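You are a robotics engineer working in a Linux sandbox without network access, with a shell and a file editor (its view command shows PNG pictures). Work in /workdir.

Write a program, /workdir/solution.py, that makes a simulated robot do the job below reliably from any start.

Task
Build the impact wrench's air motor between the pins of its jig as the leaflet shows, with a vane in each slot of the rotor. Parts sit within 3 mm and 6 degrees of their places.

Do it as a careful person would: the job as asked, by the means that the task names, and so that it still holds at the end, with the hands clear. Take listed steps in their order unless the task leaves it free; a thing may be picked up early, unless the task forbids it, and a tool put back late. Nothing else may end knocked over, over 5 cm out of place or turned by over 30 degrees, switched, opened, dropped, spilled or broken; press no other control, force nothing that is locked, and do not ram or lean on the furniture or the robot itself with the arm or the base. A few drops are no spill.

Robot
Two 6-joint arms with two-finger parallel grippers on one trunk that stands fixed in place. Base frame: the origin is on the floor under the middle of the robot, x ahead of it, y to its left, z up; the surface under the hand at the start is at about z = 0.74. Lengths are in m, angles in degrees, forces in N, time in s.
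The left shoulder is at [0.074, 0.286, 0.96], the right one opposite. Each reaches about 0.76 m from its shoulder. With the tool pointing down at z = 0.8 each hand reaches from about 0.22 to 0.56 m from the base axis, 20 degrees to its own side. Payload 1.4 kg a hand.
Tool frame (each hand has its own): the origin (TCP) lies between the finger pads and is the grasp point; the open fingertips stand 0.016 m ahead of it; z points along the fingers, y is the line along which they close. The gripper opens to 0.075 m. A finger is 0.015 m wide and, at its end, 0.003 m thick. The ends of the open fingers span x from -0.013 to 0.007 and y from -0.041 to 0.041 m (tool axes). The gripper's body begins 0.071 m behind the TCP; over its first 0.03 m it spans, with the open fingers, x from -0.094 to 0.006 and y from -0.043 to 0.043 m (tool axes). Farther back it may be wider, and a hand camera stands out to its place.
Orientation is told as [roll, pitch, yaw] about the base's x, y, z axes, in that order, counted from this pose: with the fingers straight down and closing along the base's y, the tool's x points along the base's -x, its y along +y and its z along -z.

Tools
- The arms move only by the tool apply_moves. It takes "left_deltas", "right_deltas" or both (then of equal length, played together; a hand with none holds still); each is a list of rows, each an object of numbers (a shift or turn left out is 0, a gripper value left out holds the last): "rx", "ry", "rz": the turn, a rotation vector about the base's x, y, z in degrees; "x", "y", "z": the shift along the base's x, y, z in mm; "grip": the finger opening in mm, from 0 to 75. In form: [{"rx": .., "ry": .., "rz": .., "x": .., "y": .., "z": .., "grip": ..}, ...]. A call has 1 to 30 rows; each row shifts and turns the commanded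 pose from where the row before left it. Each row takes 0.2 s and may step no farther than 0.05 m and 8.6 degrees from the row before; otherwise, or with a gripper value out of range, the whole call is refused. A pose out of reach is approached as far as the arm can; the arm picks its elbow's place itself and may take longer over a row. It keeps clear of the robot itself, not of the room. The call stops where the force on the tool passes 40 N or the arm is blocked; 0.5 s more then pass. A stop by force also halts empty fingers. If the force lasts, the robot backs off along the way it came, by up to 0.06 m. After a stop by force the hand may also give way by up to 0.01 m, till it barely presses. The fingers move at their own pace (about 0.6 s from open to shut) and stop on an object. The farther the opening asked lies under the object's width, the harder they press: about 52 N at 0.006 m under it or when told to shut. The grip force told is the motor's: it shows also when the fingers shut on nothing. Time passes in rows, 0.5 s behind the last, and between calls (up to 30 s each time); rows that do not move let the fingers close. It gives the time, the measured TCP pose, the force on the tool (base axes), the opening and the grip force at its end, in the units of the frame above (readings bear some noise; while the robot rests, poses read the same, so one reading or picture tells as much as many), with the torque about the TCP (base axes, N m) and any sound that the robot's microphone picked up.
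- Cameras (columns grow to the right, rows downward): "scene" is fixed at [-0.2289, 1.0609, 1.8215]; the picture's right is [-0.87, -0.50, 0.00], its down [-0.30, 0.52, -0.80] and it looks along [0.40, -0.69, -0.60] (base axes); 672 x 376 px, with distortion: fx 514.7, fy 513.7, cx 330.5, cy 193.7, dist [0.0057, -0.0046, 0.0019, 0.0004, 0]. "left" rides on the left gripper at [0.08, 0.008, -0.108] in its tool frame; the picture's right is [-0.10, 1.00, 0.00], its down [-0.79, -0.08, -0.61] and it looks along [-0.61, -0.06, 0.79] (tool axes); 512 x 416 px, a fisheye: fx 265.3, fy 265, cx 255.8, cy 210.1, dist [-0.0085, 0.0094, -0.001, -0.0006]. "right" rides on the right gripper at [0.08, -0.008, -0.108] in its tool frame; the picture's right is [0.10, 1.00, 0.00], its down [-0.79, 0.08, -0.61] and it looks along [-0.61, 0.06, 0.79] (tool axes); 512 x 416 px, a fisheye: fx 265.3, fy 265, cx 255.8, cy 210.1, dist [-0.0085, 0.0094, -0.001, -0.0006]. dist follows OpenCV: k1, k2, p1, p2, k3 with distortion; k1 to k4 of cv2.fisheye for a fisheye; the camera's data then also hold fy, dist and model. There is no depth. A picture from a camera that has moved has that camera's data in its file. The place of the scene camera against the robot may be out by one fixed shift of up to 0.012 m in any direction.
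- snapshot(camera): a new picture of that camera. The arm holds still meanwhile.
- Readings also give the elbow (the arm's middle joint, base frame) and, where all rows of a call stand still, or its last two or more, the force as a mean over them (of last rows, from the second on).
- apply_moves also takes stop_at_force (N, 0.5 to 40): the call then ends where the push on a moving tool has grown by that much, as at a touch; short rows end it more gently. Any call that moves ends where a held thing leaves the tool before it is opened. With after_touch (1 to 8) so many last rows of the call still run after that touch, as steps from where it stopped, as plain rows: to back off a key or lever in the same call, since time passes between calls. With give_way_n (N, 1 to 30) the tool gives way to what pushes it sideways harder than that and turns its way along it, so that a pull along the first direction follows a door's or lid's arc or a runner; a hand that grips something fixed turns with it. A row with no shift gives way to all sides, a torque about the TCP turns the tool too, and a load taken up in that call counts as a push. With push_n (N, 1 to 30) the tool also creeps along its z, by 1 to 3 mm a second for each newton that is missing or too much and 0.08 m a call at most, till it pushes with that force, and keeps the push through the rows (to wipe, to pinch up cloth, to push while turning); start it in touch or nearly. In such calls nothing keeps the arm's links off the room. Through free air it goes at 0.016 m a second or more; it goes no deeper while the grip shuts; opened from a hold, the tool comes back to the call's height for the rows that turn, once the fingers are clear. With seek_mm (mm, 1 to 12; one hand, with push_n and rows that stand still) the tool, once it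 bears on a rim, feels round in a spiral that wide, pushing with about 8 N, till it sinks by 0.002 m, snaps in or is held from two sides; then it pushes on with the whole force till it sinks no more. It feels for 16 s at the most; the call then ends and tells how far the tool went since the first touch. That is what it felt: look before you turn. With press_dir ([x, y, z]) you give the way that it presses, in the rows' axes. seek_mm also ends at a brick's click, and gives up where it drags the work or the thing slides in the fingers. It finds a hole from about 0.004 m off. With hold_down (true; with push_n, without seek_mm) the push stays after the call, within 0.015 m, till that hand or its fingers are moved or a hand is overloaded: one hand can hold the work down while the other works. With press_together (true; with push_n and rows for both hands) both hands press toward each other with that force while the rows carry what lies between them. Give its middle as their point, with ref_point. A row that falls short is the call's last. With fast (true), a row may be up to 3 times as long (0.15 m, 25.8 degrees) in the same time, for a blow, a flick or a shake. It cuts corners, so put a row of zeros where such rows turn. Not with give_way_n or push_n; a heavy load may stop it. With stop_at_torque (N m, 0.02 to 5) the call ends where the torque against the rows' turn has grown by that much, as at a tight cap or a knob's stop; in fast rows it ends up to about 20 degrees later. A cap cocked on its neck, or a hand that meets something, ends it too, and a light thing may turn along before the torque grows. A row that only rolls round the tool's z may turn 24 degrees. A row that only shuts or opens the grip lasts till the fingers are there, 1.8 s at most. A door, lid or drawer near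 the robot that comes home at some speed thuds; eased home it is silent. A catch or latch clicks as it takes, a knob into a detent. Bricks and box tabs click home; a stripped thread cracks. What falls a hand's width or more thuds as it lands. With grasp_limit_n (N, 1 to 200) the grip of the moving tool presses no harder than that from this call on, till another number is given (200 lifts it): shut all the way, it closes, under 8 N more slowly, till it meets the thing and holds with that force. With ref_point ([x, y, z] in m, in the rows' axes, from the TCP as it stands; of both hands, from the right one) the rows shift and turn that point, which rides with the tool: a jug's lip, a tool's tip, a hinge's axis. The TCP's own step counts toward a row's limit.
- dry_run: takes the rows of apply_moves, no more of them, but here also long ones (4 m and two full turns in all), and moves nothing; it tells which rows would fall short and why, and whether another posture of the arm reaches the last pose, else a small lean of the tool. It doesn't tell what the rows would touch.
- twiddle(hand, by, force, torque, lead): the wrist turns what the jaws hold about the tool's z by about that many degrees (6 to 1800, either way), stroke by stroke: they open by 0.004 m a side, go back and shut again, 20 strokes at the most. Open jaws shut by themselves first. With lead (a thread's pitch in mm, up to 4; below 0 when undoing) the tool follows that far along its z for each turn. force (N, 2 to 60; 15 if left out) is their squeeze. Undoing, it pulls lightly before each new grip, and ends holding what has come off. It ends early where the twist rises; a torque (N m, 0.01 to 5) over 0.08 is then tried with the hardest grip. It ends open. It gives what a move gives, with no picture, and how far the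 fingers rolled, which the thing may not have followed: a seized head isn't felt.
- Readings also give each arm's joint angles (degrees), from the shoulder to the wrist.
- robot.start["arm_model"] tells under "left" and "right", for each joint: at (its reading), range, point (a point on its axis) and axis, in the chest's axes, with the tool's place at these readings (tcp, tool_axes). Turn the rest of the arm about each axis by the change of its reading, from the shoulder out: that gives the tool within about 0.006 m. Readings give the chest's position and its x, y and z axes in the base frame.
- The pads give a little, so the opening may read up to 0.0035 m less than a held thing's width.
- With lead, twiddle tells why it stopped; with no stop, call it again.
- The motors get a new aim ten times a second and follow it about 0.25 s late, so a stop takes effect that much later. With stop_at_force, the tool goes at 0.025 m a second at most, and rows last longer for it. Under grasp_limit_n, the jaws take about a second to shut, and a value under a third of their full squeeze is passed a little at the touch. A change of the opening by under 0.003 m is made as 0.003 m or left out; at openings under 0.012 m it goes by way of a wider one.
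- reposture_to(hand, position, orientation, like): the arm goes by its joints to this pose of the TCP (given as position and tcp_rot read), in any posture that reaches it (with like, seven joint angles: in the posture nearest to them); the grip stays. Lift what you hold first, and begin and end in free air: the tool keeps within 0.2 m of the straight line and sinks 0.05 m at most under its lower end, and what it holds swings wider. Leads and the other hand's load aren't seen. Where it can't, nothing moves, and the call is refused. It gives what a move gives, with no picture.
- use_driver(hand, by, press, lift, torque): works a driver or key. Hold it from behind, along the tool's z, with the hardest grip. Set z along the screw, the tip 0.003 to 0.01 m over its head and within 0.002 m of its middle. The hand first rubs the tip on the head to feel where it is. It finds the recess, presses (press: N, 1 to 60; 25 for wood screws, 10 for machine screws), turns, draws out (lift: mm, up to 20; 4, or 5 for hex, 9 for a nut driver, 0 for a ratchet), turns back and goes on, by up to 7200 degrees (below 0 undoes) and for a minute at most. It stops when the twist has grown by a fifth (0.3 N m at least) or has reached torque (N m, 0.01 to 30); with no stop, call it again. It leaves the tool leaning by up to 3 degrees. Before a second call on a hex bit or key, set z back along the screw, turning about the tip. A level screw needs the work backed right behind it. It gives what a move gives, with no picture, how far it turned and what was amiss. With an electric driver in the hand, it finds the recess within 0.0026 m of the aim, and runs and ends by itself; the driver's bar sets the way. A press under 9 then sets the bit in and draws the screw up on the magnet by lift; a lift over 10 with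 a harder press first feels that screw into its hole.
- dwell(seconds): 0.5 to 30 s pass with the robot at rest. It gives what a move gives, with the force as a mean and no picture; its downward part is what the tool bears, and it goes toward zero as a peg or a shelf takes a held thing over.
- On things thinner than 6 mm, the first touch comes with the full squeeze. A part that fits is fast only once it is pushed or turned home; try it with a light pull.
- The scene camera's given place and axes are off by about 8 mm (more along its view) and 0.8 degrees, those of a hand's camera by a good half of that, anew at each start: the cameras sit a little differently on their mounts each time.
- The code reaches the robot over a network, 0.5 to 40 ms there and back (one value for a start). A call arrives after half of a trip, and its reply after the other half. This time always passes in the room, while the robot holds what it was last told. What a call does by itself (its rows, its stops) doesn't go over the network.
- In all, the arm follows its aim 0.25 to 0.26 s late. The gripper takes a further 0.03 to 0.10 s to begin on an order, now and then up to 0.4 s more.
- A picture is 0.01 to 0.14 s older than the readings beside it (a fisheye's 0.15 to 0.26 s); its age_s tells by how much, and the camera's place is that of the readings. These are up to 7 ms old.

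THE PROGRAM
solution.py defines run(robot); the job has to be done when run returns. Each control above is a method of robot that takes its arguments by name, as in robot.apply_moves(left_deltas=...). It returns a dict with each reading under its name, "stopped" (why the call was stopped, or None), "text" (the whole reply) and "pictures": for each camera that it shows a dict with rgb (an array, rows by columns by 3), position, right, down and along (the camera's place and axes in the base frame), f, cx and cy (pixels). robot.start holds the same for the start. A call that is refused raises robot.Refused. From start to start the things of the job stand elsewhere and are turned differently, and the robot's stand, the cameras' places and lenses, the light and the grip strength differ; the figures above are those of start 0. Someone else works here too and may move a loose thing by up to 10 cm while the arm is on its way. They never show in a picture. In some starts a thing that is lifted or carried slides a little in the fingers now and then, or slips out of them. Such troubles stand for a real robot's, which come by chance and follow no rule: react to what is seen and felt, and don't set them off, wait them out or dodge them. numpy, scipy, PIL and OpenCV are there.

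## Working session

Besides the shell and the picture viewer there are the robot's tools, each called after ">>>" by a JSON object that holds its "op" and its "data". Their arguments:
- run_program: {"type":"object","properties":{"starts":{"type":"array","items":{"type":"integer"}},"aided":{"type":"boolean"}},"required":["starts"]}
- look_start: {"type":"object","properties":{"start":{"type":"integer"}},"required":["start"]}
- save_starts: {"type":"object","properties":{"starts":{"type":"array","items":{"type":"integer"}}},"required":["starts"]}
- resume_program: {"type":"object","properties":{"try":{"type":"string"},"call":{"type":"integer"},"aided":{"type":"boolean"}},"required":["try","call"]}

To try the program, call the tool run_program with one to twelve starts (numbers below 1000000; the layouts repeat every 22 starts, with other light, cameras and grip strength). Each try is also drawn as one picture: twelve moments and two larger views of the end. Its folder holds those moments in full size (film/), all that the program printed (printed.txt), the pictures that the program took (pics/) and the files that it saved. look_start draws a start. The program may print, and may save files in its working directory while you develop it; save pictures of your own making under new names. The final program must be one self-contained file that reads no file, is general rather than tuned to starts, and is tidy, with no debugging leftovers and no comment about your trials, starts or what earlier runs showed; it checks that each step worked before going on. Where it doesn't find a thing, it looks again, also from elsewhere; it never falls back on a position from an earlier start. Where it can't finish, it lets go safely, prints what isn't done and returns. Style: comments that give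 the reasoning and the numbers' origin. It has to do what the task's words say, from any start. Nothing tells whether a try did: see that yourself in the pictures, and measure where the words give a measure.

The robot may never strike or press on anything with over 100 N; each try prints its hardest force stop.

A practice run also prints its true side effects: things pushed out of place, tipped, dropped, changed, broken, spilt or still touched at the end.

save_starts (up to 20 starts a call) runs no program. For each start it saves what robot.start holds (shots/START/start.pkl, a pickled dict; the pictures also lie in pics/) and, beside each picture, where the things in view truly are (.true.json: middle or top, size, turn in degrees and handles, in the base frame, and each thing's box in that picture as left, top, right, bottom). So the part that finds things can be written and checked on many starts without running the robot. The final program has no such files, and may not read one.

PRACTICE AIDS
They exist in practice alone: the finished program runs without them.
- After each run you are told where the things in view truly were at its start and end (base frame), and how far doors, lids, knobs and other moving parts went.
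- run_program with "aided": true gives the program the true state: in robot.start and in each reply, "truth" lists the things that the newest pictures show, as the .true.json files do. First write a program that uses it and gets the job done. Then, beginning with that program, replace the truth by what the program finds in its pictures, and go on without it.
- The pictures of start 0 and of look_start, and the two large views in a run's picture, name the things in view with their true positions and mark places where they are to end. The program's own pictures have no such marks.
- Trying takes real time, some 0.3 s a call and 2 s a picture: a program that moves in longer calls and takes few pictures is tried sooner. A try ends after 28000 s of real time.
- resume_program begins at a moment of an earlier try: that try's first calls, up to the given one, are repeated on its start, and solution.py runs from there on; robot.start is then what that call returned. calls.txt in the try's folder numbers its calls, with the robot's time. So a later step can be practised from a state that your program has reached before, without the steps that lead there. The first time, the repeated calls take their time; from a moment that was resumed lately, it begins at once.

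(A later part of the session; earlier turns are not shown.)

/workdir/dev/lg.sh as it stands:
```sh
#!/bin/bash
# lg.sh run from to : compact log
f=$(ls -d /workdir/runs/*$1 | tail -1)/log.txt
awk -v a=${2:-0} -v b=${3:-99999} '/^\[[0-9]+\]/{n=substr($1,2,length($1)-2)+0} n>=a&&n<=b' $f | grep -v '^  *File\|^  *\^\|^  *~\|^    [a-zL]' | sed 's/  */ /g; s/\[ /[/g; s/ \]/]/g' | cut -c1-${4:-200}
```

```bash
cd /workdir && cat src/80_moves.py; cat dev/hooks.py
```

```text
# ---------------------------------------------------------------- taking things up and setting them down

class Grasps:
    """Ways to hold a thing: tool poses (p, R) in its frame, and what each is worth beforehand.

    `place` gives the middle of the pads' ends for each lean, as (back from the axis, height).
    `width` is what the fingers meet, `opening` how wide they come, `lift` how far up they are clear of it.
    """

    def __init__(self, shape, yaws, leans, places, width, opening, lift):
        rows = [(yaw, lean, *place) for yaw in yaws for lean in leans for place in places(lean)]
        self.yaw, self.lean, back, height = np.array(rows, float).T
        self.R = attitude(self.yaw, self.lean)
        self.p = np.outer(height, EZ) - back[:, None] * (attitude(self.yaw, 0) @ -EX) - PAD * self.R[..., 2]
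        clear = Hand(opening, whole=True).gap((shape.points - self.p[:, None]) @ self.R).min(1) > 1
        self.worth = np.where(clear, -0.15 * np.abs(self.lean - 15) - 0.5 * np.abs(back), -np.inf)
        self.width, self.opening, self.lift = width, opening, lift
        self.release = min(OPEN, max(width + 9, 13))  # under 12 mm the fingers go by way of a wider opening

    def tools(self, pose, which):
        return pose @ self.p[which], pose.R @ self.R[which]

    def holds(self, arm):
        """The pads give a little, so the opening reads less than the width."""
        return max(self.width - 3.5, 0.8) < arm.opening < self.width + 1


def tip_drop(lean):
    """How far the fingers' lowest corner lies below the middle of the pads' ends."""
    return 5 * np.cos(np.radians(lean)) + 6.5 * np.abs(np.sin(np.radians(lean)))


def ring_grasps(shape):
    """Across the outside, away from the notches; an end plate with the fingertips 2 mm above its underside."""
    yaws = [yaw for yaw in range(0, 360, 6) if abs(wrap(yaw - 90, 180)) > 27]
    places = lambda lean: [(0, max(2 + tip_drop(lean), shape.HEIGHT - 13))]
    grasps = Grasps(shape, yaws, range(0, 51, 5), places, 2 * shape.RADIUS, OPEN, 35)
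    grasps.worth -= 0.2 * np.maximum(np.abs(wrap(grasps.yaw, 180)) - 40, 0)  # a notch shows best when it faces the camera
    grasps.worth -= np.maximum(grasps.lean - 40, 0)  # leaning farther, the camera gets too low to see the top
    return grasps


def shaft_grasps(pose):
    """Of a rotor that stands, all round; of one that lies, with the fingers closing level."""
    yaws, leans = range(0, 360, 10), range(0, 51, 5)
    if pose.tilt > 20:
        yaws, leans = [heading(-pose.R[2])], range(40, 66, 5)
    grasps = Grasps(Rotor(), yaws, leans, lambda lean: [(0, 52)], 2 * Rotor.SHAFT_R, 34, 30)
    grasps.worth -= np.maximum(grasps.lean - 45, 0)  # leaning farther, the camera gets too low to see into the cylinder
    return grasps


def lying_grasps(shape, pose):
    """Of a round thing that lies: from above, either way round, with the pads' ends a little past its axis.
    First by the body; a rotor then by the shaft, for when its body lies against something."""
    leans = [side * lean for side in (1, -1) for lean in range(40, 141, 5)]
    holds = [(shape.RADIUS, 2, (14, 20, 26), 45)] + [(Rotor.SHAFT_R, 5, (52,), 35)] * isinstance(shape, Rotor)
    for radius, past, heights, lift in holds:
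        places = lambda lean: [(-past * np.sign(lean), height) for height in heights]
        grasps = Grasps(shape, heading(pose.R[2]) + np.array([0, 180]), leans, places, 2 * radius, min(OPEN, 2 * radius + 24), lift)
        grasps.worth += 0.15 * (np.abs(grasps.lean - 15) - np.abs(np.abs(grasps.lean) - 90))
        yield grasps


def vane_grasps(most_lean):
    """By the faces, at the top, so that most of it can go into its slot."""
    places = lambda lean: [(back, Vane.HEIGHT - 5) for back in (-4.5, -3, -1.5, 0, 1.5, 3)]
    return Grasps(Vane(), [0, 180], range(5, most_lean + 1, 5), places, 2 * Vane.HALF_Y, 24, 28)


class Move:
    """A plan: this arm takes the thing with the tool at `grasp` in the thing's frame, and brings it to `goal`."""

    def __init__(self, arm, thing, grasps, which, goal, merit):
        self.arm, self.thing, self.grasps, self.goal, self.merit = arm, thing, grasps, goal, merit
        self.grasp = Pose(grasps.p[which], grasps.R[which])


class Handling(Bench):
    def rate(self, arm, thing, grasps, poses, which, openings, lift):
        """How well the grasps `which` (columns) suit a thing at each of some poses (rows)."""
        merits = np.full((len(poses), len(which)), -np.inf)
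        if which.any():
            p, R = (np.concatenate(parts) for parts in zip(*(grasps.tools(pose, which) for pose in poses)))
            merits[:, which] = self.ease(arm, p, R, openings, [0, lift], self.known(thing)).reshape(len(poses), -1)
        return merits

    def taking(self, arm, thing, grasps, starts, which):
        """The camera, too, should have a free view of the thing."""
        merits = grasps.worth + self.rate(arm, thing, grasps, starts, which & (grasps.worth > -np.inf), [grasps.opening], grasps.lift + 10)
        eyes = grasps.p + grasps.R @ arm.mount.p
        return merits - [40 * hidden(start @ eyes, start @ (EZ * thing.shape.HEIGHT), self.known(thing), 0) for start in starts]

    def setting(self, arm, thing, grasps, goals, which):
        lift = max(grasps.lift, OVER_ALL - (goals[0] @ thing.shape.points)[:, 2].min())
        return self.rate(arm, thing, grasps, goals, which, [grasps.width, grasps.release], 40 if thing.holder is self.jig else lift)

    def plan(self, thing, grasps, goals, worths=0.0):
        """The best move of a thing to one of these goals, or None."""
        # Away from the jig, heights are seen to some mm only.
        start, moves = max(thing.pose, on_table(thing.shape, thing.pose), key=lambda pose: pose.p[2]), []
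        for arm in self.arms:
            taking = self.taking(arm, thing, grasps, [start], True)[0]
            merits = self.setting(arm, thing, grasps, goals, taking > -np.inf) + taking + np.reshape(worths, (-1, 1))
            goal, grasp = np.unravel_index(merits.argmax(), merits.shape)
            moves.append(Move(arm, thing, grasps, grasp, goals[goal], merits.max()))
        return max((move for move in moves if move.merit > -np.inf), key=lambda move: move.merit, default=None)

    def plan_stopover(self, thing, grasps, stops, later_grasps, goals):
        """A move to one of these poses on the table; best to one from which a single move leads to a goal."""
        onward = np.full(len(stops), -100.0)
        for arm in self.arms:
            setting = self.setting(arm, thing, later_grasps, goals, later_grasps.worth > -np.inf).max(0)
            onward = np.maximum(onward, (self.taking(arm, thing, later_grasps, stops, setting > -np.inf) + setting).max(1))
        return self.plan(thing, grasps, stops, onward)

    def close_on(self, move):
        """Brings the fingers around a thing, looking at it on the way, and shuts them."""
        arm, thing, grasps = move.arm, move.thing, move.grasps
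        planned, name = thing.pose, thing.shape.NAME
        self.travel(arm, (thing.pose @ move.grasp).moved(EZ * grasps.lift))
        arm.fingers(grasps.opening)
        for lift, within in ((10, 0), (0, 1.3), (0, 1.3), (0, 2), (0, 2.8), (None, 4)):
            view = self.look(arm)
            if not self.see(view, thing, 8 if lift else 4) or np.abs(thing.pose.minus(planned)).max() > 15:
                raise Trouble(f"the {name} is not where it was")
            # To follow a fallen thing's turn about its axis would only tilt the fingers' line.
            level_R = turn_onto(planned.R[:, 2], thing.pose.R[:, 2]) @ planned.R
            target = Pose(thing.pose.p, level_R if planned.tilt > 10 else thing.pose.R) @ move.grasp
            miss = np.abs(target.minus(view.tool))
            if miss[:3].max() < within and miss[3:].max() < max(within, 3):
                break
            if lift is None or arm.reading.p[2] > arm.aim.p[2] + 9:
                raise Trouble(f"the hand doesn't get to the {name}")
            if lift:
                arm.move(target.moved(EZ * lift))
            else:
                arm.come_down(target)
        for opening in (grasps.release, grasps.release, grasps.opening):  # fingers that stop short get a new try
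            arm.fingers(0)
            if grasps.holds(arm):
                break
            arm.fingers(opening)
        else:
            raise Trouble(f"the fingers missed the {name}")
        # The pads have centred it between them.
        grip = view.tool.inv() @ thing.pose
        arm.held, arm.squeezed = thing, arm.opening
        thing.grip = grip.moved(-EY * (grip @ (EZ * (move.grasp @ (EZ * PAD))[2]))[1])

    def pick(self, move):
        self.close_on(move)
        move.thing.holder = None
        move.arm.move(move.arm.goal.moved(EZ * (move.grasps.lift + 10)), pace=6)

    def let_go(self, move):
        arm, thing = move.arm, move.thing
        thing.pose, thing.grip, arm.held = arm.goal @ thing.grip, None, None
        arm.fingers(move.grasps.release)
        arm.move(arm.goal.moved(EZ * move.grasps.lift), pace=6)

    def set_down(self, move, pose):
        """On the table. The aim lies 3 mm too low, so that the thing surely bears on it."""
        arm, thing = move.arm, move.thing
        self.travel(arm, pose.moved(EZ * 15) @ thing.grip.inv())
        self.look(arm)
        arm.move(pose.moved(-EZ * 3) @ thing.grip.inv(), pace=3)
        self.let_go(move)
        thing.pose = pose

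    def miss(self, arm, base, target, load_free=True):
        """How far the held thing is from a pose in the frame of the thing `base`, along that pose's axes."""
        view = self.look(arm, load_free)
        if not self.see(view, base):
            raise Trouble(f"the {base.shape.NAME} is not to be seen")
        return ((base.pose @ target).inv() @ view.tool @ arm.held.grip).minus(Pose())

    def align(self, arm, base, target, within):
        """Brings the held thing to a pose in free air; `within` is what will do along its x and y."""
        slacks = []
        for attempt in range(6):
            arm.come_down(base.pose @ target @ arm.held.grip.inv())
            miss = self.miss(arm, base, target)
            if arm.reading.p[2] > arm.aim.p[2] + 5:  # in free air the tool comes to rest 4 mm above its aim at the most
                raise Trouble(f"the {arm.held.shape.NAME} bears on something")
            if (np.abs(miss) < np.r_[within, 1.5, 1, 1, 1.5] * (1 + 0.2 * attempt)).all():
                return
            slacks.append(arm.slack)
            arm.slack = np.mean(slacks, axis=0)  # part of each miss is chance, which the next one won't repeat
        if np.abs(miss).max() > 2.5:
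            raise Trouble(f"the hand doesn't bring the {arm.held.shape.NAME} to its place")

    def lower(self, arm, base, target, wiggle=()):
        """Lowers the held thing to a pose; tells how far from that it stays, along the pose's axes.

        The arm gives by about 1 mm per newton up and down, so a thing that stands on a rim bears on it lightly,
        and a wiggle (shifts along the thing's x and y, and turns about its z) lets it find the opening.
        An outstretched arm that gives also slides outward, by up to 0.8 mm for each mm.
        """
        steps = [(0, 0, 0), *wiggle, (0, 0, 0)]
        arm.move(*(base.pose @ target @ upright((x, y, 0), yaw) @ arm.held.grip.inv() for x, y, yaw in steps), pace=4, turning=2)
        slack = arm.slack
        miss = self.miss(arm, base, target, load_free=False)[:3]
        arm.slack = slack  # what holds the thing back is no error of the arm's
        if np.hypot(*miss[:2]) > 4.5 + 0.6 * max(miss[2], 0):
            raise Trouble(f"the {arm.held.shape.NAME} has gone down beside its place")
        return miss

    def enter(self, arm, base, rim, within, *patterns):
        """Starts the held thing into an opening; `rim` is its pose where it meets that.
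        Pictures tell least about the distance from the camera, so later tries aim a little nearer and farther."""
        for size, farther in ((4, 0), (5, -1.5), (6, 1.5)):
            sight = unit((base.pose @ rim.p - arm.goal @ arm.mount.p) * [1, 1, 0])
            aim = rim.moved(farther * sight @ base.pose.R)
            self.align(arm, base, aim.moved(EZ * 3), within)
            slid = np.zeros(3)
            for wiggle in [np.zeros((0, 3))] + [pattern(size) for pattern in patterns]:
                miss = self.lower(arm, base, aim.moved(-EZ * 7), wiggle - slid)
                if miss[2] < 3.5:
                    return
                slid = miss * [1, 1, 0]
        raise Trouble(f"the {arm.held.shape.NAME} doesn't go in")

    def seat(self, arm, base, goal):
        """Lowers the held thing till it is at its goal; each further try aims lower, and so presses harder."""
        for beyond, wiggle in ((0, ()), (3, ()), (3, spiral(2.5)), (6, spiral(4))):
            if self.lower(arm, base, goal.moved(-EZ * beyond), wiggle)[2] < 2.5 + beyond:
                return
        raise Trouble(f"the {arm.held.shape.NAME} doesn't go down to its seat")


def spiral(size):
    """Friction and backlash swallow the first 2 mm of a wiggle."""
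    return [(*(radius * level(36 * step)[:2]), 0.6 * radius * np.sin(0.4 * step))
            for step, radius in enumerate(np.linspace(1.5, size, int(10 * size)))]


def lengthwise(size):
    return [(x, 0, 0) for x, y, yaw in spiral(size)]


def crosswise(size):
    return [(0, y, 0) for x, y, yaw in spiral(size)]


def twist(size):
    return [(0, 0, share * size) for share in (0.5, -0.5, 1, -1)]

# ---- development hooks (not part of the final program)
import pickle, time, traceback, builtins, os, glob
np.set_printoptions(precision=1,suppress=True,linewidth=170)
_log=open('log.txt','w'); _n=[0]; _t0=time.process_time(); _calls=[0]
def L(*a):
    builtins.print(f'[{_calls[0]}]',*a,file=_log,flush=True)
_print=print
def print(*a): L('PRINT',*a); _print(_calls[0],*a)
_names={'black end plate':'black','motor cylinder':'cyl','slotted rotor':'rotor','bronze end plate':'bronze','fibre vane':'vane','vane rack':'rack'}
TRUTH={}
class Spy:
    def __init__(s,r): s.r=r; s.start=r.start; s.Refused=r.Refused; s.truth=None
    def __getattr__(s,n):
        f=getattr(s.r,n)
        def g(**k):
            _calls[0]+=1; o=f(**k)
            for l in o.get('text','').split('\n'):
                if 'short' in l or 'reach' in l: L('TEXT',l[:200])
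            if o.get('stopped') or 'sound' in o.get('text','').lower() or 'hear' in o.get('text','').lower(): L('STOP/SOUND',n,o.get('stopped'),[l for l in o['text'].split('\n') if 'sound' in l.lower() or 'hear' in l.lower()])
            if n=='snapshot':
                s.pic=o['pictures'][k['camera']]; s.picn=_calls[0]; t=o.get('truth')
                if t: TRUTH[s.picn]=[(_names[x['name']],*np.round(1000*np.array(x['centre'])).astype(int).tolist(),int(x['yaw']),int(x['tilt'])) for x in (t['things'] if isinstance(t,dict) else t) if x['name'] in _names]
            return o
        return g
VIEWS={}
def P(p): return f'{p.p} y{p.yaw:.1f} t{p.tilt:.1f}' if p else 'None'
_look=Bench.look
def look(self,arm,*a):
    v=_look(self,arm,*a)
    v.n=self.robot.picn; VIEWS[v.n]=state(self,arm,v.tool); v.rec=VIEWS[v.n]
    L('look',arm.side,'A' if v.anchored else '-','tool',v.tool.p,'corr',v.tool.minus(self.calibration.true(arm,arm.reading)),'lag',arm.reading.minus(arm.aim)[:3],'open %.1f'%arm.opening,'F',arm.force,('held '+P(v.tool@arm.held.grip)) if arm.held else '')
    return v
def things_of(b): return [(type(t.shape).__name__,(t.pose.p,t.pose.R) if t.pose else None,(t.grip.p,t.grip.R) if t.grip else None) for t in b.things]
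def state(b,arm,tool):
    return dict(pic=b.robot.pic,side=arm.side,tool=(tool.p,tool.R),mount=(arm.mount.p,arm.mount.R),opening=arm.opening,things=things_of(b))
Bench.look=look
def seeing(name):
    f=getattr(Bench,name)
    def see(self,view,thing,*a,**k):
        before=thing.pose; ok=f(self,view,thing,*a,**k)
        if thing is self.jig or name=='see' and thing.holder is self.jig: return ok
        if thing.holder is self.rack:
            if not ok: L('  see vane False')
            return ok
        L(' ',name,thing.shape.NAME,ok,'%.2f/%d'%(_last[0].score,_last[0].count),P(thing.pose if ok else _last[0].pose),'moved',thing.pose.minus(before) if before and ok else '')
        if hasattr(view,'rec'): view.rec['things']=things_of(self)
        return ok
    setattr(Bench,name,see)
seeing('see'); seeing('see_seated')
_last=[None]; _locate=locate
def locate(*a,**k):
    _last[0]=_locate(*a,**k); return _last[0]
_find=Bench.find
def find(self,thing,*a):
    ok=_find(self,thing,*a); L('find',thing.shape.NAME,ok,P(thing.pose) if ok else '','cpu %.0f'%(time.process_time()-_t0))
    if thing is self.leaflet or not ok:
        for k,v in enumerate(self.overview): VIEWS[10000*self.surveys+k]=dict(pic=v.pic,side='',tool=(v.tool.p,v.tool.R),mount=((v.tool.inv()@v.pose).p,(v.tool.inv()@v.pose).R),opening=75,things=things_of(self))
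    return ok
Bench.find=find
_ff=find_fallen
def find_fallen(views,shape,spot,known):
    t=time.process_time(); f=_ff(views,shape,spot,known); L('  fallen',shape.NAME,[v.n for v in views],'spot',spot.p,'%.2f'%f.score,P(f.pose),'head %.0f'%heading(f.pose.R[:,2]),'%.0fs'%(time.process_time()-t)); return f
_vi=View.__init__
def vi(self,pic): _vi(self,pic); self.pic=pic
View.__init__=vi
_mg=Bench.measure_grip
def mg(self,view,thing,others):
    before=thing.grip; _mg(self,view,thing,others)
    f=fit(view,thing.shape,thing.grip,play_in_grip(thing),others,(1.2,)); L('  grip %.2f/%d'%(f.score,f.count),thing.grip.minus(before))
Bench.measure_grip=mg
_sf=vane_off_hub
def vane_off_hub(view,pose):
    r=_sf(view,pose); L('  slot %.0f'%pose.yaw,r if r is None else '%.1f'%r); return r
_plan=Handling.plan
def plan(self,thing,*a,**k):
    t=time.process_time(); m=_plan(self,thing,*a,**k)
    def att(T): z=T.R[:,2]; yaw=heading(np.cross(T.R[:,1],EZ)); return f'yaw {yaw:.0f} lean {np.degrees(np.arctan2(z@level(yaw),-z[2])):.0f}'
    if m: L('plan',thing.shape.NAME,m.arm.side,'merit %.0f'%m.merit,'pick',att(thing.pose@m.grasp),'set',att(m.goal@m.grasp),'goal',P(m.goal),'%.1fs'%(time.process_time()-t))
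    else: L('plan',thing.shape.NAME,'none %.1fs'%(time.process_time()-t))
    return m
Handling.plan=plan
def traced(cls,name):
    f=getattr(cls,name)
    def g(self,*a,**k):
        L('>>',name,*[P(x) if isinstance(x,Pose) else x for x in a if isinstance(x,(Pose,int,float))])
        try: r=f(self,*a,**k)
        except Trouble as e: L('<< TROUBLE',name,e); raise
        if name=='lower': L('<<',name,'%.1f'%r[2])
        return r
    setattr(cls,name,g)
for _m in ('align','lower','let_go','close_on','set_down','enter','seat'): traced(Handling,_m)
_miss=Handling.miss
def miss(self,*a,**k):
    m=_miss(self,*a,**k); L('  miss',m); return m
Handling.miss=miss
# checkpoints: tmp/resume.txt names one to go on from
class _Pk(pickle.Pickler):
    def persistent_id(s,o):
        if isinstance(o,type) and globals().get(o.__name__) is o and o.__module__==Pose.__module__: return o.__name__
        if isinstance(o,Spy): return '@robot'
        if isinstance(o,View): return '@view'
class _Un(pickle.Unpickler):
    def persistent_load(s,i): return s.robot if i=='@robot' else None if i=='@view' else globals()[i]
_step=Job.step
def step(self):
    with open(f'ck{_calls[0]}.pkl','wb') as f: _Pk(f).dump(self.__dict__)
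    L('STEP',self.missing()[:1],len(self.missing()),'doubt' if self.in_doubt else ''); _step(self)
Job.step=step
_ji=Job.__init__
def ji(self,robot):
    if robot.start['time_s']>0.5:
        f=open('/workdir/tmp/resume.txt').read().strip(); u=_Un(open(f,'rb')); u.robot=robot; self.__dict__.update(u.load()); _calls[0]=int(os.path.basename(f)[2:-4])
    else: _ji(self,robot)
Job.__init__=ji
_run=run
def run(robot):
    try: _run(Spy(robot))
    except BaseException:
        L(traceback.format_exc()); _print(traceback.format_exc()[-600:])
    finally:
        L('cpu %.0f'%(time.process_time()-_t0)); pickle.dump(VIEWS,open('views.pkl','wb')); pickle.dump(TRUTH,open('truth.pkl','wb'))
_fg=Arm.fingers
def fg(self,o):
    _fg(self,o)
    if o==0: L('  shut at %.1f'%self.opening)
Arm.fingers=fg
```

>>> {"op": "run_program", "data": {"starts": [286,287,291,292,293,296,321,300], "aided": true}}

```text
start 286: the program ran to its end; ended at 590 s after 418 calls; force stops 0; side effects: none; picture: runs/042_start286/film.png
truly, at the start (base frame, m): black end plate middle [0.399, 0.132, 0.746], turned -38.0 degrees; motor cylinder middle [0.384, -0.029, 0.76], turned -17.0 degrees; slotted rotor middle [0.511, -0.147, 0.783], turned -91.0 degrees; bronze end plate middle [0.528, 0.141, 0.746], turned -145.0 degrees; fibre vane middle [0.401, -0.111, 0.764], turned -91.0 degrees; fibre vane middle [0.446, -0.111, 0.764], turned -91.0 degrees; fibre vane middle [0.4, -0.146, 0.764], turned -91.0 degrees; fibre vane middle [0.445, -0.146, 0.764], turned -91.0 degrees; fibre vane middle [0.4, -0.181, 0.764], turned -91.0 degrees; fibre vane middle [0.445, -0.181, 0.764], turned -91.0 degrees; chisel grease pot middle [0.346, -0.337, 0.76], turned -90.0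 degrees; spare motor brush middle [0.421, -0.377, 0.754], turned -90.0 degrees; vane rack middle [0.463, -0.147, 0.749], turned -91.0 degrees; red pot lid middle [0.348, -0.428, 0.745], turned 90.0 degrees; care kit tray middle [0.181, -0.432, 0.752], turned -90.0 degrees; spare motor brush middle [0.421, -0.437, 0.754], turned -90.0 degrees
truly, at the end (base frame, m): black end plate middle [0.501, 0.005, 0.762], turned -90.0 degrees; motor cylinder middle [0.501, 0.005, 0.788], turned -90.0 degrees; slotted rotor middle [0.501, 0.005, 0.793], turned -91.0 degrees; bronze end plate middle [0.501, 0.005, 0.814], turned -90.0 degrees; chisel grease pot middle [0.346, -0.337, 0.76], turned -90.0 degrees; care kit tray middle [0.181, -0.432, 0.752], turned -90.0 degrees; red pot lid middle [0.348, -0.428, 0.745], turned 90.0 degrees; small oil bottle middle [0.346, -0.507, 0.783], turned -90.0 degrees; steel planet gear middle [0.366, 0.406, 0.746], turned -90.0 degrees; steel planet gear middle [0.366, 0.354, 0.746], turned -90.0 degrees; steel planet gear middle [0.366, 0.458, 0.746], turned -90.0 degrees; spare motor brush middle [0.421, -0.377, 0.754], turned -90.0 degrees; spare motor brush middle [0.421, -0.437, 0.754], turned -90.0 degrees; steel planet gear middle [0.366, 0.51, 0.746], turned -90.0 degrees; small ball bearing middle [0.421, 0.405, 0.744], turned -90.0 degrees; bronze planet gear middle [0.421, 0.453, 0.745], turned -90.0 degrees
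418 the air motor is built

start 287: the program ran to its end; ended at 1813 s after 612 calls; force stops 0; side effects: none; picture: runs/042_start287/film.png
truly, at the start (base frame, m): black end plate middle [0.428, 0.088, 0.746], turned 80.0 degrees; motor cylinder middle [0.523, 0.197, 0.76], turned 137.0 degrees; slotted rotor middle [0.617, -0.073, 0.776], turned 3.0 degrees; bronze end plate middle [0.435, 0.272, 0.746], turned -178.0 degrees; fibre vane middle [0.436, -0.084, 0.764], turned -79.0 degrees; fibre vane middle [0.48, -0.076, 0.764], turned -79.0 degrees; fibre vane middle [0.443, -0.118, 0.764], turned -79.0 degrees; fibre vane middle [0.487, -0.11, 0.764], turned -79.0 degrees; fibre vane middle [0.449, -0.153, 0.764], turned -79.0 degrees; fibre vane middle [0.493, -0.144, 0.764], turned -79.0 degrees; chisel grease pot middle [0.396, -0.287, 0.76], turned -90.0 degrees; care kit tray middle [0.231, -0.382, 0.752], turned -90.0 degrees; vane rack middle [0.505, -0.107, 0.749], turned -79.0 degrees; red pot lid middle [0.398, -0.377, 0.745], turned 90.0 degrees; spare motor brush middle [0.471, -0.327, 0.754], turned -90.0 degrees; spare motor brush middle [0.471, -0.387, 0.754], turned -90.0 degrees
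truly, at the end (base frame, m): black end plate middle [0.551, 0.056, 0.762], turned 90.0 degrees; motor cylinder middle [0.551, 0.055, 0.788], turned -91.0 degrees; slotted rotor middle [0.614, -0.131, 0.758], turned 26.0 degrees; bronze end plate middle [0.435, 0.272, 0.746], turned -178.0 degrees; fibre vane middle [0.434, -0.084, 0.764], turned -80.0 degrees; fibre vane middle [0.477, -0.076, 0.764], turned -80.0 degrees; fibre vane middle [0.439, -0.118, 0.764], turned -80.0 degrees; fibre vane middle [0.483, -0.11, 0.764], turned -80.0 degrees; fibre vane middle [0.446, -0.153, 0.764], turned -80.0 degrees; fibre vane middle [0.49, -0.145, 0.764], turned -80.0 degrees; care kit tray middle [0.231, -0.382, 0.752], turned -90.0 degrees; small oil bottle middle [0.396, -0.457, 0.783], turned -90.0 degrees; red pot lid middle [0.398, -0.377, 0.745], turned 90.0 degrees; chisel grease pot middle [0.396, -0.287, 0.76], turned -90.0 degrees; steel planet gear middle [0.416, 0.404, 0.746], turned -90.0 degrees; spare motor brush middle [0.471, -0.387, 0.754], turned -90.0 degrees
121 the rotor is not where it was; looking again
214 the rotor is not to be found; looking again
296 the rotor is not to be found; looking again
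330 no hand can bring the rotor to its place; looking again
413 the rotor is not to be found; looking again
495 the rotor is not to be found; looking again
577 the rotor is not to be found; looking again
611 no hand can bring the rotor to its place; looking again
612 not done: rotor, vane, vane, vane, vane, vane, vane, bronze end plate

start 291: the program ran to its end; ended at 790 s after 569 calls; force stops 0; side effects: none; picture: runs/042_start291/film.png
truly, at the start (base frame, m): black end plate middle [0.393, 0.078, 0.746], turned 154.0 degrees; motor cylinder middle [0.301, 0.023, 0.76], turned 131.0 degrees; slotted rotor middle [0.44, -0.135, 0.783], turned -104.0 degrees; bronze end plate middle [0.366, 0.207, 0.746], turned 127.0 degrees; fibre vane middle [0.341, -0.073, 0.764], turned -104.0 degrees; fibre vane middle [0.385, -0.085, 0.764], turned -104.0 degrees; fibre vane middle [0.332, -0.107, 0.764], turned -104.0 degrees; fibre vane middle [0.376, -0.119, 0.764], turned -104.0 degrees; fibre vane middle [0.324, -0.141, 0.764], turned -104.0 degrees; fibre vane middle [0.367, -0.152, 0.764], turned -104.0 degrees; vane rack middle [0.393, -0.123, 0.749], turned -104.0 degrees; chisel grease pot middle [0.296, -0.337, 0.76], turned -90.0 degrees; spare motor brush middle [0.371, -0.377, 0.754], turned -90.0 degrees; red pot lid middle [0.298, -0.427, 0.745], turned 90.0 degrees; care kit tray middle [0.131, -0.432, 0.752], turned -90.0 degrees; spare motor brush middle [0.371, -0.437, 0.754], turned -90.0 degrees
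truly, at the end (base frame, m): black end plate middle [0.451, 0.005, 0.762], turned 90.0 degrees; motor cylinder middle [0.451, 0.005, 0.788], turned -90.0 degrees; slotted rotor middle [0.451, 0.005, 0.793], turned -89.0 degrees; bronze end plate middle [0.451, 0.005, 0.814], turned -90.0 degrees; chisel grease pot middle [0.296, -0.337, 0.76], turned -90.0 degrees; red pot lid middle [0.298, -0.427, 0.745], turned 90.0 degrees; small oil bottle middle [0.296, -0.507, 0.783], turned -90.0 degrees; steel planet gear middle [0.316, 0.406, 0.746], turned -90.0 degrees; steel planet gear middle [0.316, 0.354, 0.746], turned -90.0 degrees; steel planet gear middle [0.316, 0.458, 0.746], turned -90.0 degrees; spare motor brush middle [0.371, -0.377, 0.754], turned -90.0 degrees; spare motor brush middle [0.371, -0.437, 0.754], turned -90.0 degrees; small ball bearing middle [0.371, 0.405, 0.744], turned -90.0 degrees; steel planet gear middle [0.316, 0.51, 0.746], turned -90.0 degrees; care kit tray middle [0.131, -0.432, 0.752], turned -90.0 degrees; bronze planet gear middle [0.371, 0.453, 0.745], turned -90.0 degrees
569 the air motor is built

start 292: the program ran to its end; ended at 707 s after 518 calls; force stops 0; side effects: none; picture: runs/042_start292/film.png
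truly, at the start (base frame, m): black end plate middle [0.419, 0.079, 0.746], turned 63.0 degrees; motor cylinder middle [0.593, 0.223, 0.76], turned 70.0 degrees; slotted rotor middle [0.546, -0.083, 0.783], turned -87.0 degrees; bronze end plate middle [0.497, 0.2, 0.746], turned 15.0 degrees; fibre vane middle [0.433, -0.054, 0.764], turned -87.0 degrees; fibre vane middle [0.478, -0.051, 0.764], turned -87.0 degrees; fibre vane middle [0.435, -0.089, 0.764], turned -87.0 degrees; fibre vane middle [0.48, -0.086, 0.764], turned -87.0 degrees; fibre vane middle [0.437, -0.124, 0.764], turned -87.0 degrees; fibre vane middle [0.482, -0.121, 0.764], turned -87.0 degrees; steel planet gear middle [0.416, 0.456, 0.746], turned -90.0 degrees; steel planet gear middle [0.416, 0.404, 0.746], turned -90.0 degrees; steel planet gear middle [0.416, 0.508, 0.746], turned -90.0 degrees; chisel grease pot middle [0.396, -0.287, 0.76], turned -90.0 degrees; steel planet gear middle [0.416, 0.56, 0.746], turned -90.0 degrees; vane rack middle [0.498, -0.085, 0.749], turned -87.0 degrees
truly, at the end (base frame, m): black end plate middle [0.551, 0.055, 0.762], turned 90.0 degrees; motor cylinder middle [0.551, 0.055, 0.788], turned -90.0 degrees; slotted rotor middle [0.551, 0.055, 0.793], turned 29.0 degrees; bronze end plate middle [0.551, 0.055, 0.814], turned -91.0 degrees; care kit tray middle [0.231, -0.382, 0.752], turned -90.0 degrees; small oil bottle middle [0.396, -0.457, 0.783], turned -90.0 degrees; red pot lid middle [0.398, -0.377, 0.745], turned 90.0 degrees; steel planet gear middle [0.416, 0.404, 0.746], turned -90.0 degrees; chisel grease pot middle [0.396, -0.287, 0.76], turned -90.0 degrees; steel planet gear middle [0.416, 0.456, 0.746], turned -90.0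 degrees; steel planet gear middle [0.416, 0.508, 0.746], turned -90.0 degrees; spare motor brush middle [0.471, -0.387, 0.754], turned -90.0 degrees; spare motor brush middle [0.471, -0.327, 0.754], turned -90.0 degrees; steel planet gear middle [0.416, 0.56, 0.746], turned -90.0 degrees; small ball bearing middle [0.471, 0.455, 0.744], turned -90.0 degrees; bronze planet gear middle [0.471, 0.503, 0.745], turned -90.0 degrees
518 the air motor is built

start 293: the program ran to its end; ended at 1119 s after 675 calls; force stops 0; side effects: none; picture: runs/042_start293/film.png
truly, at the start (base frame, m): black end plate middle [0.434, 0.062, 0.746], turned 62.0 degrees; motor cylinder middle [0.385, -0.106, 0.76], turned 159.0 degrees; slotted rotor middle [0.642, -0.142, 0.767], turned -37.0 degrees; bronze end plate middle [0.592, 0.179, 0.746], turned 27.0 degrees; fibre vane middle [0.453, -0.105, 0.764], turned -90.0 degrees; fibre vane middle [0.498, -0.105, 0.764], turned -90.0 degrees; fibre vane middle [0.453, -0.14, 0.764], turned -90.0 degrees; fibre vane middle [0.498, -0.14, 0.764], turned -90.0 degrees; fibre vane middle [0.453, -0.175, 0.764], turned -90.0 degrees; fibre vane middle [0.498, -0.175, 0.764], turned -90.0 degrees; chisel grease pot middle [0.396, -0.337, 0.76], turned -90.0 degrees; vane rack middle [0.516, -0.14, 0.749], turned -90.0 degrees; spare motor brush middle [0.471, -0.377, 0.754], turned -90.0 degrees; care kit tray middle [0.231, -0.432, 0.752], turned -90.0 degrees; red pot lid middle [0.398, -0.428, 0.745], turned 90.0 degrees; spare motor brush middle [0.471, -0.437, 0.754], turned -90.0 degrees
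truly, at the end (base frame, m): black end plate middle [0.551, 0.005, 0.762], turned 90.0 degrees; motor cylinder middle [0.551, 0.005, 0.788], turned -90.0 degrees; slotted rotor middle [0.551, 0.004, 0.793], turned -28.0 degrees; bronze end plate middle [0.592, 0.179, 0.746], turned 27.0 degrees; fibre vane middle [0.453, -0.105, 0.764], turned -90.0 degrees; fibre vane middle [0.498, -0.105, 0.764], turned -90.0 degrees; fibre vane middle [0.453, -0.14, 0.764], turned -90.0 degrees; fibre vane middle [0.498, -0.14, 0.764], turned -90.0 degrees; fibre vane middle [0.377, -0.184, 0.741], turned -92.0 degrees; care kit tray middle [0.231, -0.432, 0.752], turned -90.0 degrees; chisel grease pot middle [0.395, -0.338, 0.76], turned -90.0 degrees; small oil bottle middle [0.396, -0.507, 0.783], turned -90.0 degrees; red pot lid middle [0.398, -0.428, 0.745], turned 90.0 degrees; spare motor brush middle [0.471, -0.377, 0.754], turned -90.0 degrees; spare motor brush middle [0.471, -0.437, 0.754], turned -90.0 degrees; motor pinion middle [0.596, 0.348, 0.772], turned -90.0 degrees
346 the rotor is not to be seen; looking again
399 the vane is not where it was; looking again
441 the vane is not where it was; looking again
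483 the vane is not where it was; looking again
530 the vane is not where it was; looking again
572 the vane is not where it was; looking again
623 the vane is not where it was; looking again
672 the vane is not where it was; looking again
675 not done: vane, vane, vane, vane, vane, bronze end plate

start 296: the program ran to its end; ended at 652 s after 466 calls; force stops 0; side effects: none; picture: runs/042_start296/film.png
truly, at the start (base frame, m): black end plate middle [0.452, 0.106, 0.746], turned -25.0 degrees; motor cylinder middle [0.428, 0.211, 0.76], turned 117.0 degrees; slotted rotor middle [0.524, -0.21, 0.783], turned -100.0 degrees; bronze end plate middle [0.542, 0.159, 0.746], turned -121.0 degrees; fibre vane middle [0.42, -0.157, 0.764], turned -100.0 degrees; fibre vane middle [0.465, -0.164, 0.764], turned -100.0 degrees; fibre vane middle [0.414, -0.191, 0.764], turned -100.0 degrees; fibre vane middle [0.459, -0.199, 0.764], turned -100.0 degrees; fibre vane middle [0.409, -0.226, 0.764], turned -100.0 degrees; fibre vane middle [0.453, -0.233, 0.764], turned -100.0 degrees; chisel grease pot middle [0.346, -0.387, 0.76], turned -90.0 degrees; spare motor brush middle [0.421, -0.427, 0.754], turned -90.0 degrees; vane rack middle [0.477, -0.202, 0.749], turned -100.0 degrees; red pot lid middle [0.348, -0.478, 0.745], turned 90.0 degrees; spare motor brush middle [0.421, -0.487, 0.754], turned -90.0 degrees; care kit tray middle [0.181, -0.482, 0.752], turned -90.0 degrees
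truly, at the end (base frame, m): black end plate middle [0.501, -0.045, 0.762], turned -90.0 degrees; motor cylinder middle [0.501, -0.045, 0.788], turned -90.0 degrees; slotted rotor middle [0.502, -0.045, 0.793], turned -91.0 degrees; bronze end plate middle [0.501, -0.045, 0.814], turned -90.0 degrees; chisel grease pot middle [0.346, -0.387, 0.76], turned -90.0 degrees; care kit tray middle [0.181, -0.482, 0.752], turned -90.0 degrees; red pot lid middle [0.348, -0.478, 0.745], turned 90.0 degrees; small oil bottle middle [0.346, -0.557, 0.783], turned -90.0 degrees; spare motor brush middle [0.421, -0.427, 0.754], turned -90.0 degrees; spare motor brush middle [0.421, -0.487, 0.754], turned -90.0 degrees; knurled nut middle [0.476, 0.39, 0.749], turned 90.0 degrees; output carrier middle [0.546, 0.438, 0.774], turned -90.0 degrees; black planet carrier middle [0.546, 0.362, 0.773], turned -90.0 degrees; shaft rack middle [0.546, 0.37, 0.753], turned -90.0 degrees; motor pinion middle [0.546, 0.298, 0.772], turned -90.0 degrees; vane rack middle [0.476, -0.202, 0.749], turned -100.0 degrees
466 the air motor is built

start 321: the program ran to its end; ended at 1258 s after 796 calls; force stops 0; side effects: none; picture: runs/042_start321/film.png
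truly, at the start (base frame, m): black end plate middle [0.51, 0.163, 0.746], turned 101.0 degrees; motor cylinder middle [0.52, 0.072, 0.76], turned -102.0 degrees; slotted rotor middle [0.62, -0.204, 0.783], turned -83.0 degrees; bronze end plate middle [0.651, 0.165, 0.746], turned -69.0 degrees; fibre vane middle [0.506, -0.182, 0.764], turned -83.0 degrees; fibre vane middle [0.551, -0.176, 0.764], turned -83.0 degrees; fibre vane middle [0.51, -0.216, 0.764], turned -83.0 degrees; fibre vane middle [0.555, -0.211, 0.764], turned -83.0 degrees; fibre vane middle [0.514, -0.251, 0.764], turned -83.0 degrees; fibre vane middle [0.559, -0.246, 0.764], turned -83.0 degrees; steel planet gear middle [0.466, 0.408, 0.746], turned -90.0 degrees; steel planet gear middle [0.466, 0.46, 0.746], turned -90.0 degrees; steel planet gear middle [0.466, 0.356, 0.746], turned -90.0 degrees; chisel grease pot middle [0.446, -0.387, 0.76], turned -90.0 degrees; steel planet gear middle [0.466, 0.304, 0.746], turned -90.0 degrees; bronze planet gear middle [0.521, 0.403, 0.745], turned -90.0 degrees
truly, at the end (base frame, m): black end plate middle [0.601, -0.045, 0.762], turned 90.0 degrees; motor cylinder middle [0.601, -0.045, 0.788], turned -90.0 degrees; slotted rotor middle [0.601, -0.045, 0.793], turned 30.0 degrees; bronze end plate middle [0.651, 0.165, 0.746], turned -69.0 degrees; fibre vane middle [0.5, -0.183, 0.764], turned -83.0 degrees; fibre vane middle [0.546, -0.177, 0.764], turned -83.0 degrees; care kit tray middle [0.281, -0.482, 0.752], turned -90.0 degrees; chisel grease pot middle [0.446, -0.387, 0.76], turned -90.0 degrees; red pot lid middle [0.448, -0.478, 0.745], turned 90.0 degrees; steel planet gear middle [0.466, 0.408, 0.746], turned -90.0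 degrees; steel planet gear middle [0.466, 0.356, 0.746], turned -90.0 degrees; steel planet gear middle [0.466, 0.46, 0.746], turned -90.0 degrees; small oil bottle middle [0.446, -0.557, 0.783], turned -90.0 degrees; steel planet gear middle [0.466, 0.304, 0.746], turned -90.0 degrees; spare motor brush middle [0.521, -0.427, 0.754], turned -90.0 degrees; bronze planet gear middle [0.521, 0.403, 0.745], turned -90.0 degrees
455 the vane is not where it was; looking again
492 the vane is not where it was; looking again
528 the vane is not where it was; looking again
565 the vane is not where it was; looking again
662 the vane is not where it was; looking again
709 the vane is not where it was; looking again
756 the vane is not where it was; looking again
792 the vane is not where it was; looking again
796 not done: vane, vane, bronze end plate

start 300: the program ran to its end; ended at 845 s after 566 calls; force stops 0; side effects: none; picture: runs/042_start300/film.png
truly, at the start (base frame, m): black end plate middle [0.432, 0.063, 0.746], turned -136.0 degrees; motor cylinder middle [0.44, 0.189, 0.76], turned 153.0 degrees; slotted rotor middle [0.622, -0.148, 0.758], turned 87.0 degrees; bronze end plate middle [0.595, 0.113, 0.746], turned -62.0 degrees; fibre vane middle [0.418, -0.088, 0.764], turned -92.0 degrees; fibre vane middle [0.463, -0.09, 0.764], turned -92.0 degrees; fibre vane middle [0.417, -0.123, 0.764], turned -92.0 degrees; fibre vane middle [0.462, -0.125, 0.764], turned -92.0 degrees; fibre vane middle [0.415, -0.158, 0.764], turned -92.0 degrees; fibre vane middle [0.46, -0.16, 0.764], turned -92.0 degrees; steel planet gear middle [0.416, 0.406, 0.746], turned -90.0 degrees; steel planet gear middle [0.416, 0.458, 0.746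], turned -90.0 degrees; steel planet gear middle [0.416, 0.354, 0.746], turned -90.0 degrees; steel planet gear middle [0.416, 0.51, 0.746], turned -90.0 degrees; vane rack middle [0.48, -0.125, 0.749], turned -92.0 degrees; bronze planet gear middle [0.471, 0.453, 0.745], turned -90.0 degrees
truly, at the end (base frame, m): black end plate middle [0.551, 0.005, 0.762], turned -90.0 degrees; motor cylinder middle [0.551, 0.005, 0.788], turned -90.0 degrees; slotted rotor middle [0.551, 0.005, 0.793], turned -30.0 degrees; bronze end plate middle [0.551, 0.005, 0.814], turned -91.0 degrees; care kit tray middle [0.231, -0.432, 0.752], turned -90.0 degrees; chisel grease pot middle [0.396, -0.337, 0.76], turned -90.0 degrees; small oil bottle middle [0.396, -0.507, 0.783], turned -90.0 degrees; red pot lid middle [0.398, -0.427, 0.745], turned 90.0 degrees; steel planet gear middle [0.416, 0.406, 0.746], turned -90.0 degrees; steel planet gear middle [0.416, 0.354, 0.746], turned -90.0 degrees; steel planet gear middle [0.416, 0.458, 0.746], turned -90.0 degrees; steel planet gear middle [0.416, 0.51, 0.746], turned -90.0 degrees; spare motor brush middle [0.471, -0.377, 0.754], turned -90.0 degrees; spare motor brush middle [0.471, -0.437, 0.754], turned -90.0 degrees; small ball bearing middle [0.471, 0.405, 0.744], turned -90.0 degrees; bronze planet gear middle [0.471, 0.453, 0.745], turned -90.0 degrees
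566 the air motor is built
```

```bash
cd /workdir; cat dev/l.sh; dev/l.sh 042_start287 100 335 170 | head -120
```

```text
#!/bin/bash
# l.sh run from to : terser log
/workdir/dev/lg.sh $1 $2 $3 | sed 's/corr.*lag/lag/; s/ F \[[^]]*\]//; s/moved.*//; s/ look right/ R/; s/ look left/ L/; s/tool //; s/ t0\.[0-9]//g' | cut -c1-${4:-130}
[103] L A [-2.8 -6.8 96.3] lag [3.7 -0.7 1.9] open 63.5 
[103] see_seated cylinder True 0.58/199 [-0.1 -0.3 28.] y-87.1 
[103] STEP ['rotor'] 8 
[103] plan rotor right merit 64 pick yaw 3 lean 41 set yaw 30 lean 40 goal [0. 0. 28.] y30.0 0.7s
[103] >> close_on
[109] R A [64.7 -127.3 97.7] lag [0.3 -1.2 -0.1] open 34.2 
[109] see rotor True 0.75/296 [73.6 -123.9 7.6] y3.0 t1.9 
[112] R A [64.6 -124.9 80.1] lag [0.4 -0.3 1.7] open 34.2 
[112] see rotor True 0.71/274 [74.4 -123.3 8.1] y4.3 t2.5 
[115] R A [68.2 -121.3 61.8] lag [-0.1 0.5 0.8] open 34.2 
[115] see rotor True 0.68/239 [78.2 -121.5 2.6] y5.7 t2.3 
[118] R A [67.6 -122.6 67.5] lag [0.1 -0.9 0.3] open 34.2 
[118] see rotor True 0.41/262 [80.4 -119.6 -0.6] y4.8 t1.9 
[121] R A [77.7 -118.1 64.] lag [4.2 -0.6 4.3] open 34.2 
[121] see rotor False 0.29/132 [84.5 -122.5 3.3] y5.3 t2.1 
[121] << TROUBLE close_on the rotor is not where it was
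[121] PRINT the rotor is not where it was; looking again
[121] STEP ['rotor'] 8 doubt
[127] L A [2.1 -0.7 122.1] lag [0.6 -1.8 3.4] open 63.5 
[127] see_seated rotor False 0.21/57 [2.8 -2.9 28.6] y4.8 
[130] L A [-0. -0.3 118.2] lag [-0.3 -0.3 0.3] open 63.5 
[130] see_seated rotor False 0.20/81 [4.6 -1.6 28.8] y4.8 
[157] find rack True [-51.1 -163.9 1.1] y-80.3 t1.0 cpu 41
[157] find bronze end plate True [-117. 218.2 0.8] y3.5 cpu 43
[160] R A [50.9 -175. 119.6] lag [-1.1 -0.1 1.3] open 75.0 
[163] R - [52.4 -174.1 118.9] lag [0.4 -0.1 0.9] open 75.0 
[166] R A [49.9 -176.2 114.3] lag [-1.8 -0.6 -0.9] open 75.0 
[166] fallen rotor [160, 163, 166] spot [52. -174. 0.] 0.40 [55.5 -165.5 11.5] y35.7 t81.4 head -74 19s
[169] R A [-45.9 -164.1 120.9] lag [-0.1 -0.2 0.5] open 75.0 
[172] R - [-46.1 -163.3 116.9] lag [0.1 -0.3 -1.1] open 75.0 
[175] R A [-45.1 -164.5 116.8] lag [0.5 -0.2 0.6] open 75.0 
[175] fallen rotor [169, 172, 175] spot [-0.8 -132. 2.] 0.00 [25.2 -158.9 10.6] y44.0 t93.7 head 98 17s
[175] fallen rotor [169, 172, 175] spot [7. -177.3 1.5] 0.30 [28.5 -168.1 32.4] y26.8 t90.6 head -82 17s
[175] fallen rotor [169, 172, 175] spot [-50.1 -140.4 1.4] 0.00 [-78. -118.3 1.] y37.5 t75.0 head -78 16s
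[175] fallen rotor [169, 172, 175] spot [-42.3 -185.7 0.9] 0.00 [-65.2 -186.2 14.7] y19.5 t68.1 head -92 17s
[175] fallen rotor [169, 172, 175] spot [-99.4 -148.8 0.8] 0.00 [-115.4 -182.7 11.4] y-12.8 t91.8 head 100 26s
[175] fallen rotor [169, 172, 175] spot [-91.6 -194.1 0.2] 0.00 [-116.8 -187.1 7.5] y24.8 t94.2 head -81 22s
[179] L A [1.6 0.4 120.5] lag [0.8 -0.5 1.8] open 75.0 
[182] L A [0.7 -1.1 119.8] lag [0.6 -0.6 1.5] open 75.0 
[186] R A [0.8 -2.4 118.7] lag [-0.4 -0.9 0.2] open 75.0 
[186] fallen rotor [179, 182, 186] spot [0. 0. 0.] 0.30 [1.8 10.3 98.3] y-7.7 t121.3 head -45 38s
[190] L - [18.9 327.7 118.8] lag [-1.1 -0.3 0.8] open 75.0 
[193] L - [19.4 327.9 119.1] lag [-0.6 -0.2 1.2] open 75.0 
[196] L A [20.3 331.2 116.8] lag [0.7 0. 2.8] open 75.0 
[196] fallen rotor [190, 193, 196] spot [20. 328. 0.] 0.33 [22. 330.5 19.6] y14.1 t92.3 head 88 11s
[199] L A [-148.3 336.2 120.] lag [-0.1 -0.5 1.9] open 75.0 
[202] L - [-142.3 333.9 119.9] lag [-0.3 -0.1 1.9] open 75.0 
[205] L - [-142.3 333.4 118.6] lag [-0.2 -0.6 0.7] open 75.0 
[205] fallen rotor [199, 202, 205] spot [-142. 334. 0.] 0.20 [-138.3 351.9 15.7] y0.2 t99.4 head -179 11s
[208] L A [-91.8 376. 118.5] lag [0.6 -0.5 2.1] open 75.0 
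[211] L - [-87.5 375.6 119.7] lag [0.5 -0.4 1.7] open 75.0 
[214] L - [-87.9 375.4 119.4] lag [0.1 -0.6 1.4] open 75.0 
[214] fallen rotor [208, 211, 214] spot [-88. 376. 0.] 0.22 [-121.9 389.5 36.] y8.8 t124.9 head 8 12s
[214] find rotor False cpu 274
[214] PRINT the rotor is not to be found; looking again
[214] STEP ['rotor'] 8 doubt
[239] find rack True [-50.3 -162.9 -0.8] y-80.3 t2.1 cpu 280
[239] find bronze end plate True [-116.9 218.7 0.5] y1.0 cpu 282
[242] R A [50.9 -174.3 119.4] lag [-0.2 0.2 1.1] open 75.0 
[245] R - [52.6 -175.6 119.] lag [0.6 0.4 1.] open 75.0 
[248] R A [50.6 -177.4 114.2] lag [-0.8 -1. -0.8] open 75.0 
[248] fallen rotor [242, 245, 248] spot [52. -176. 0.] 0.38 [72.1 -209.3 18.5] y38.8 t99.5 head 105 19s
[251] R A [-45.9 -163.2 121.3] lag [-1. -0. 0.6] open 75.0 
[254] R - [-45.4 -162.5 117.6] lag [0. -0.4 -0.4] open 75.0 
[257] R A [-45.2 -164.6 117.] lag [0.1 -1.8 0.2] open 75.0 
[257] fallen rotor [251, 254, 257] spot [0. -131.1 0.9] 0.00 [29. -160.5 8.7] y28.9 t89.0 head 101 17s
[257] fallen rotor [251, 254, 257] spot [7.8 -176.4 -0.7] 0.32 [35.8 -201.2 32.5] y25.4 t101.4 head 91 16s
[257] fallen rotor [251, 254, 257] spot [-49.3 -139.4 0.1] 0.00 [-67.1 -137. 7.] y41.9 t77.1 head -88 19s
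[257] fallen rotor [251, 254, 257] spot [-41.5 -184.8 -1.5] 0.21 [-61.3 -176.8 29.8] y43.9 t70.1 head -91 18s
[257] fallen rotor [251, 254, 257] spot [-98.5 -147.8 -0.7] 0.00 [-115. -182.2 8.] y-12.2 t86.7 head 100 24s
[257] fallen rotor [251, 254, 257] spot [-90.8 -193.2 -2.3] 0.00 [-108.9 -216.9 15.5] y45.4 t95.7 head 100 19s
[261] L A [0.5 2. 122.2] lag [-0.3 1.2 3.8] open 75.0 
[264] L A [0.5 -0.8 120.7] lag [0.3 -0.1 2.5] open 75.0 
[268] R A [0.8 -1.6 118.5] lag [0.3 -1.1 -0.] open 75.0 
[268] fallen rotor [261, 264, 268] spot [0. 0. 0.] 0.22 [-16.5 -3.3 74.3] y10.2 t119.1 head 24 32s
[272] L A [-138.1 204.3 123.4] lag [-1.9 -0.3 1.4] open 75.0 
[275] L A [-135.8 203.7 121.6] lag [-0.3 -0.6 2.2] open 75.0 
[278] L A [-139.1 210.8 119.2] lag [-0.9 0.3 1.5] open 75.0 
[278] fallen rotor [272, 275, 278] spot [-134. 202. 0.] 0.00 [-136. 230.5 19.3] y34.9 t113.2 head -26 17s
[281] L - [18.2 323.4 121.6] lag [-1.8 1.4 3.6] open 75.0 
[284] L - [19.8 321.9 120.5] lag [-0.2 -0.1 2.5] open 75.0 
[287] L A [20.4 321.6 119.6] lag [-0.6 0.2 0.9] open 75.0 
[287] fallen rotor [281, 284, 287] spot [20. 322. 0.] 0.23 [30.5 321.4 15.1] y-2.2 t92.6 head 88 9s
[290] L - [51.3 327.5 118.5] lag [-0.7 -0.5 0.5] open 75.0 
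[293] L - [52.5 328. 120.9] lag [0.5 0. 3.] open 75.0 
[296] L A [50.8 330.5 118.6] lag [-0.1 -0.2 2.4] open 75.0 
[296] fallen rotor [290, 293, 296] spot [52. 328. 0.] 0.20 [25.4 332.6 9.9] y27.3 t82.2 head -4 10s
[296] find rotor False cpu 508
[296] PRINT the rotor is not to be found; looking again
[296] STEP ['rotor'] 8 doubt
[321] find rack True [-49.4 -163.2 -0.5] y-80.4 t2.7 cpu 512
[321] find bronze end plate True [-117.5 216.8 1.1] y1.1 cpu 513
[324] R A [51.7 -173. 120.5] lag [-0.2 -0. 1.2] open 75.0 
[327] R - [52.1 -174.2 118.3] lag [0.1 -0.2 0.3] open 75.0 
[330] R A [50.3 -174.5 115.4] lag [-0.4 -0.7 -1.4] open 75.0 
[330] fallen rotor [324, 327, 330] spot [52. -174. 0.] 0.44 [68. -204.3 17.8] y-12.5 t93.7 head 107 18s
[330] find rotor True [68. -204.3 17.8] y-12.5 t93.7 cpu 536
[330] STEP ['rotor'] 8 
[330] plan rotor none 0.0s
[330] plan rotor none 0.0s
[330] plan rotor none 0.0s
[330] PRINT no hand can bring the rotor to its place; looking again
[330] STEP ['rotor'] 8 doubt
```

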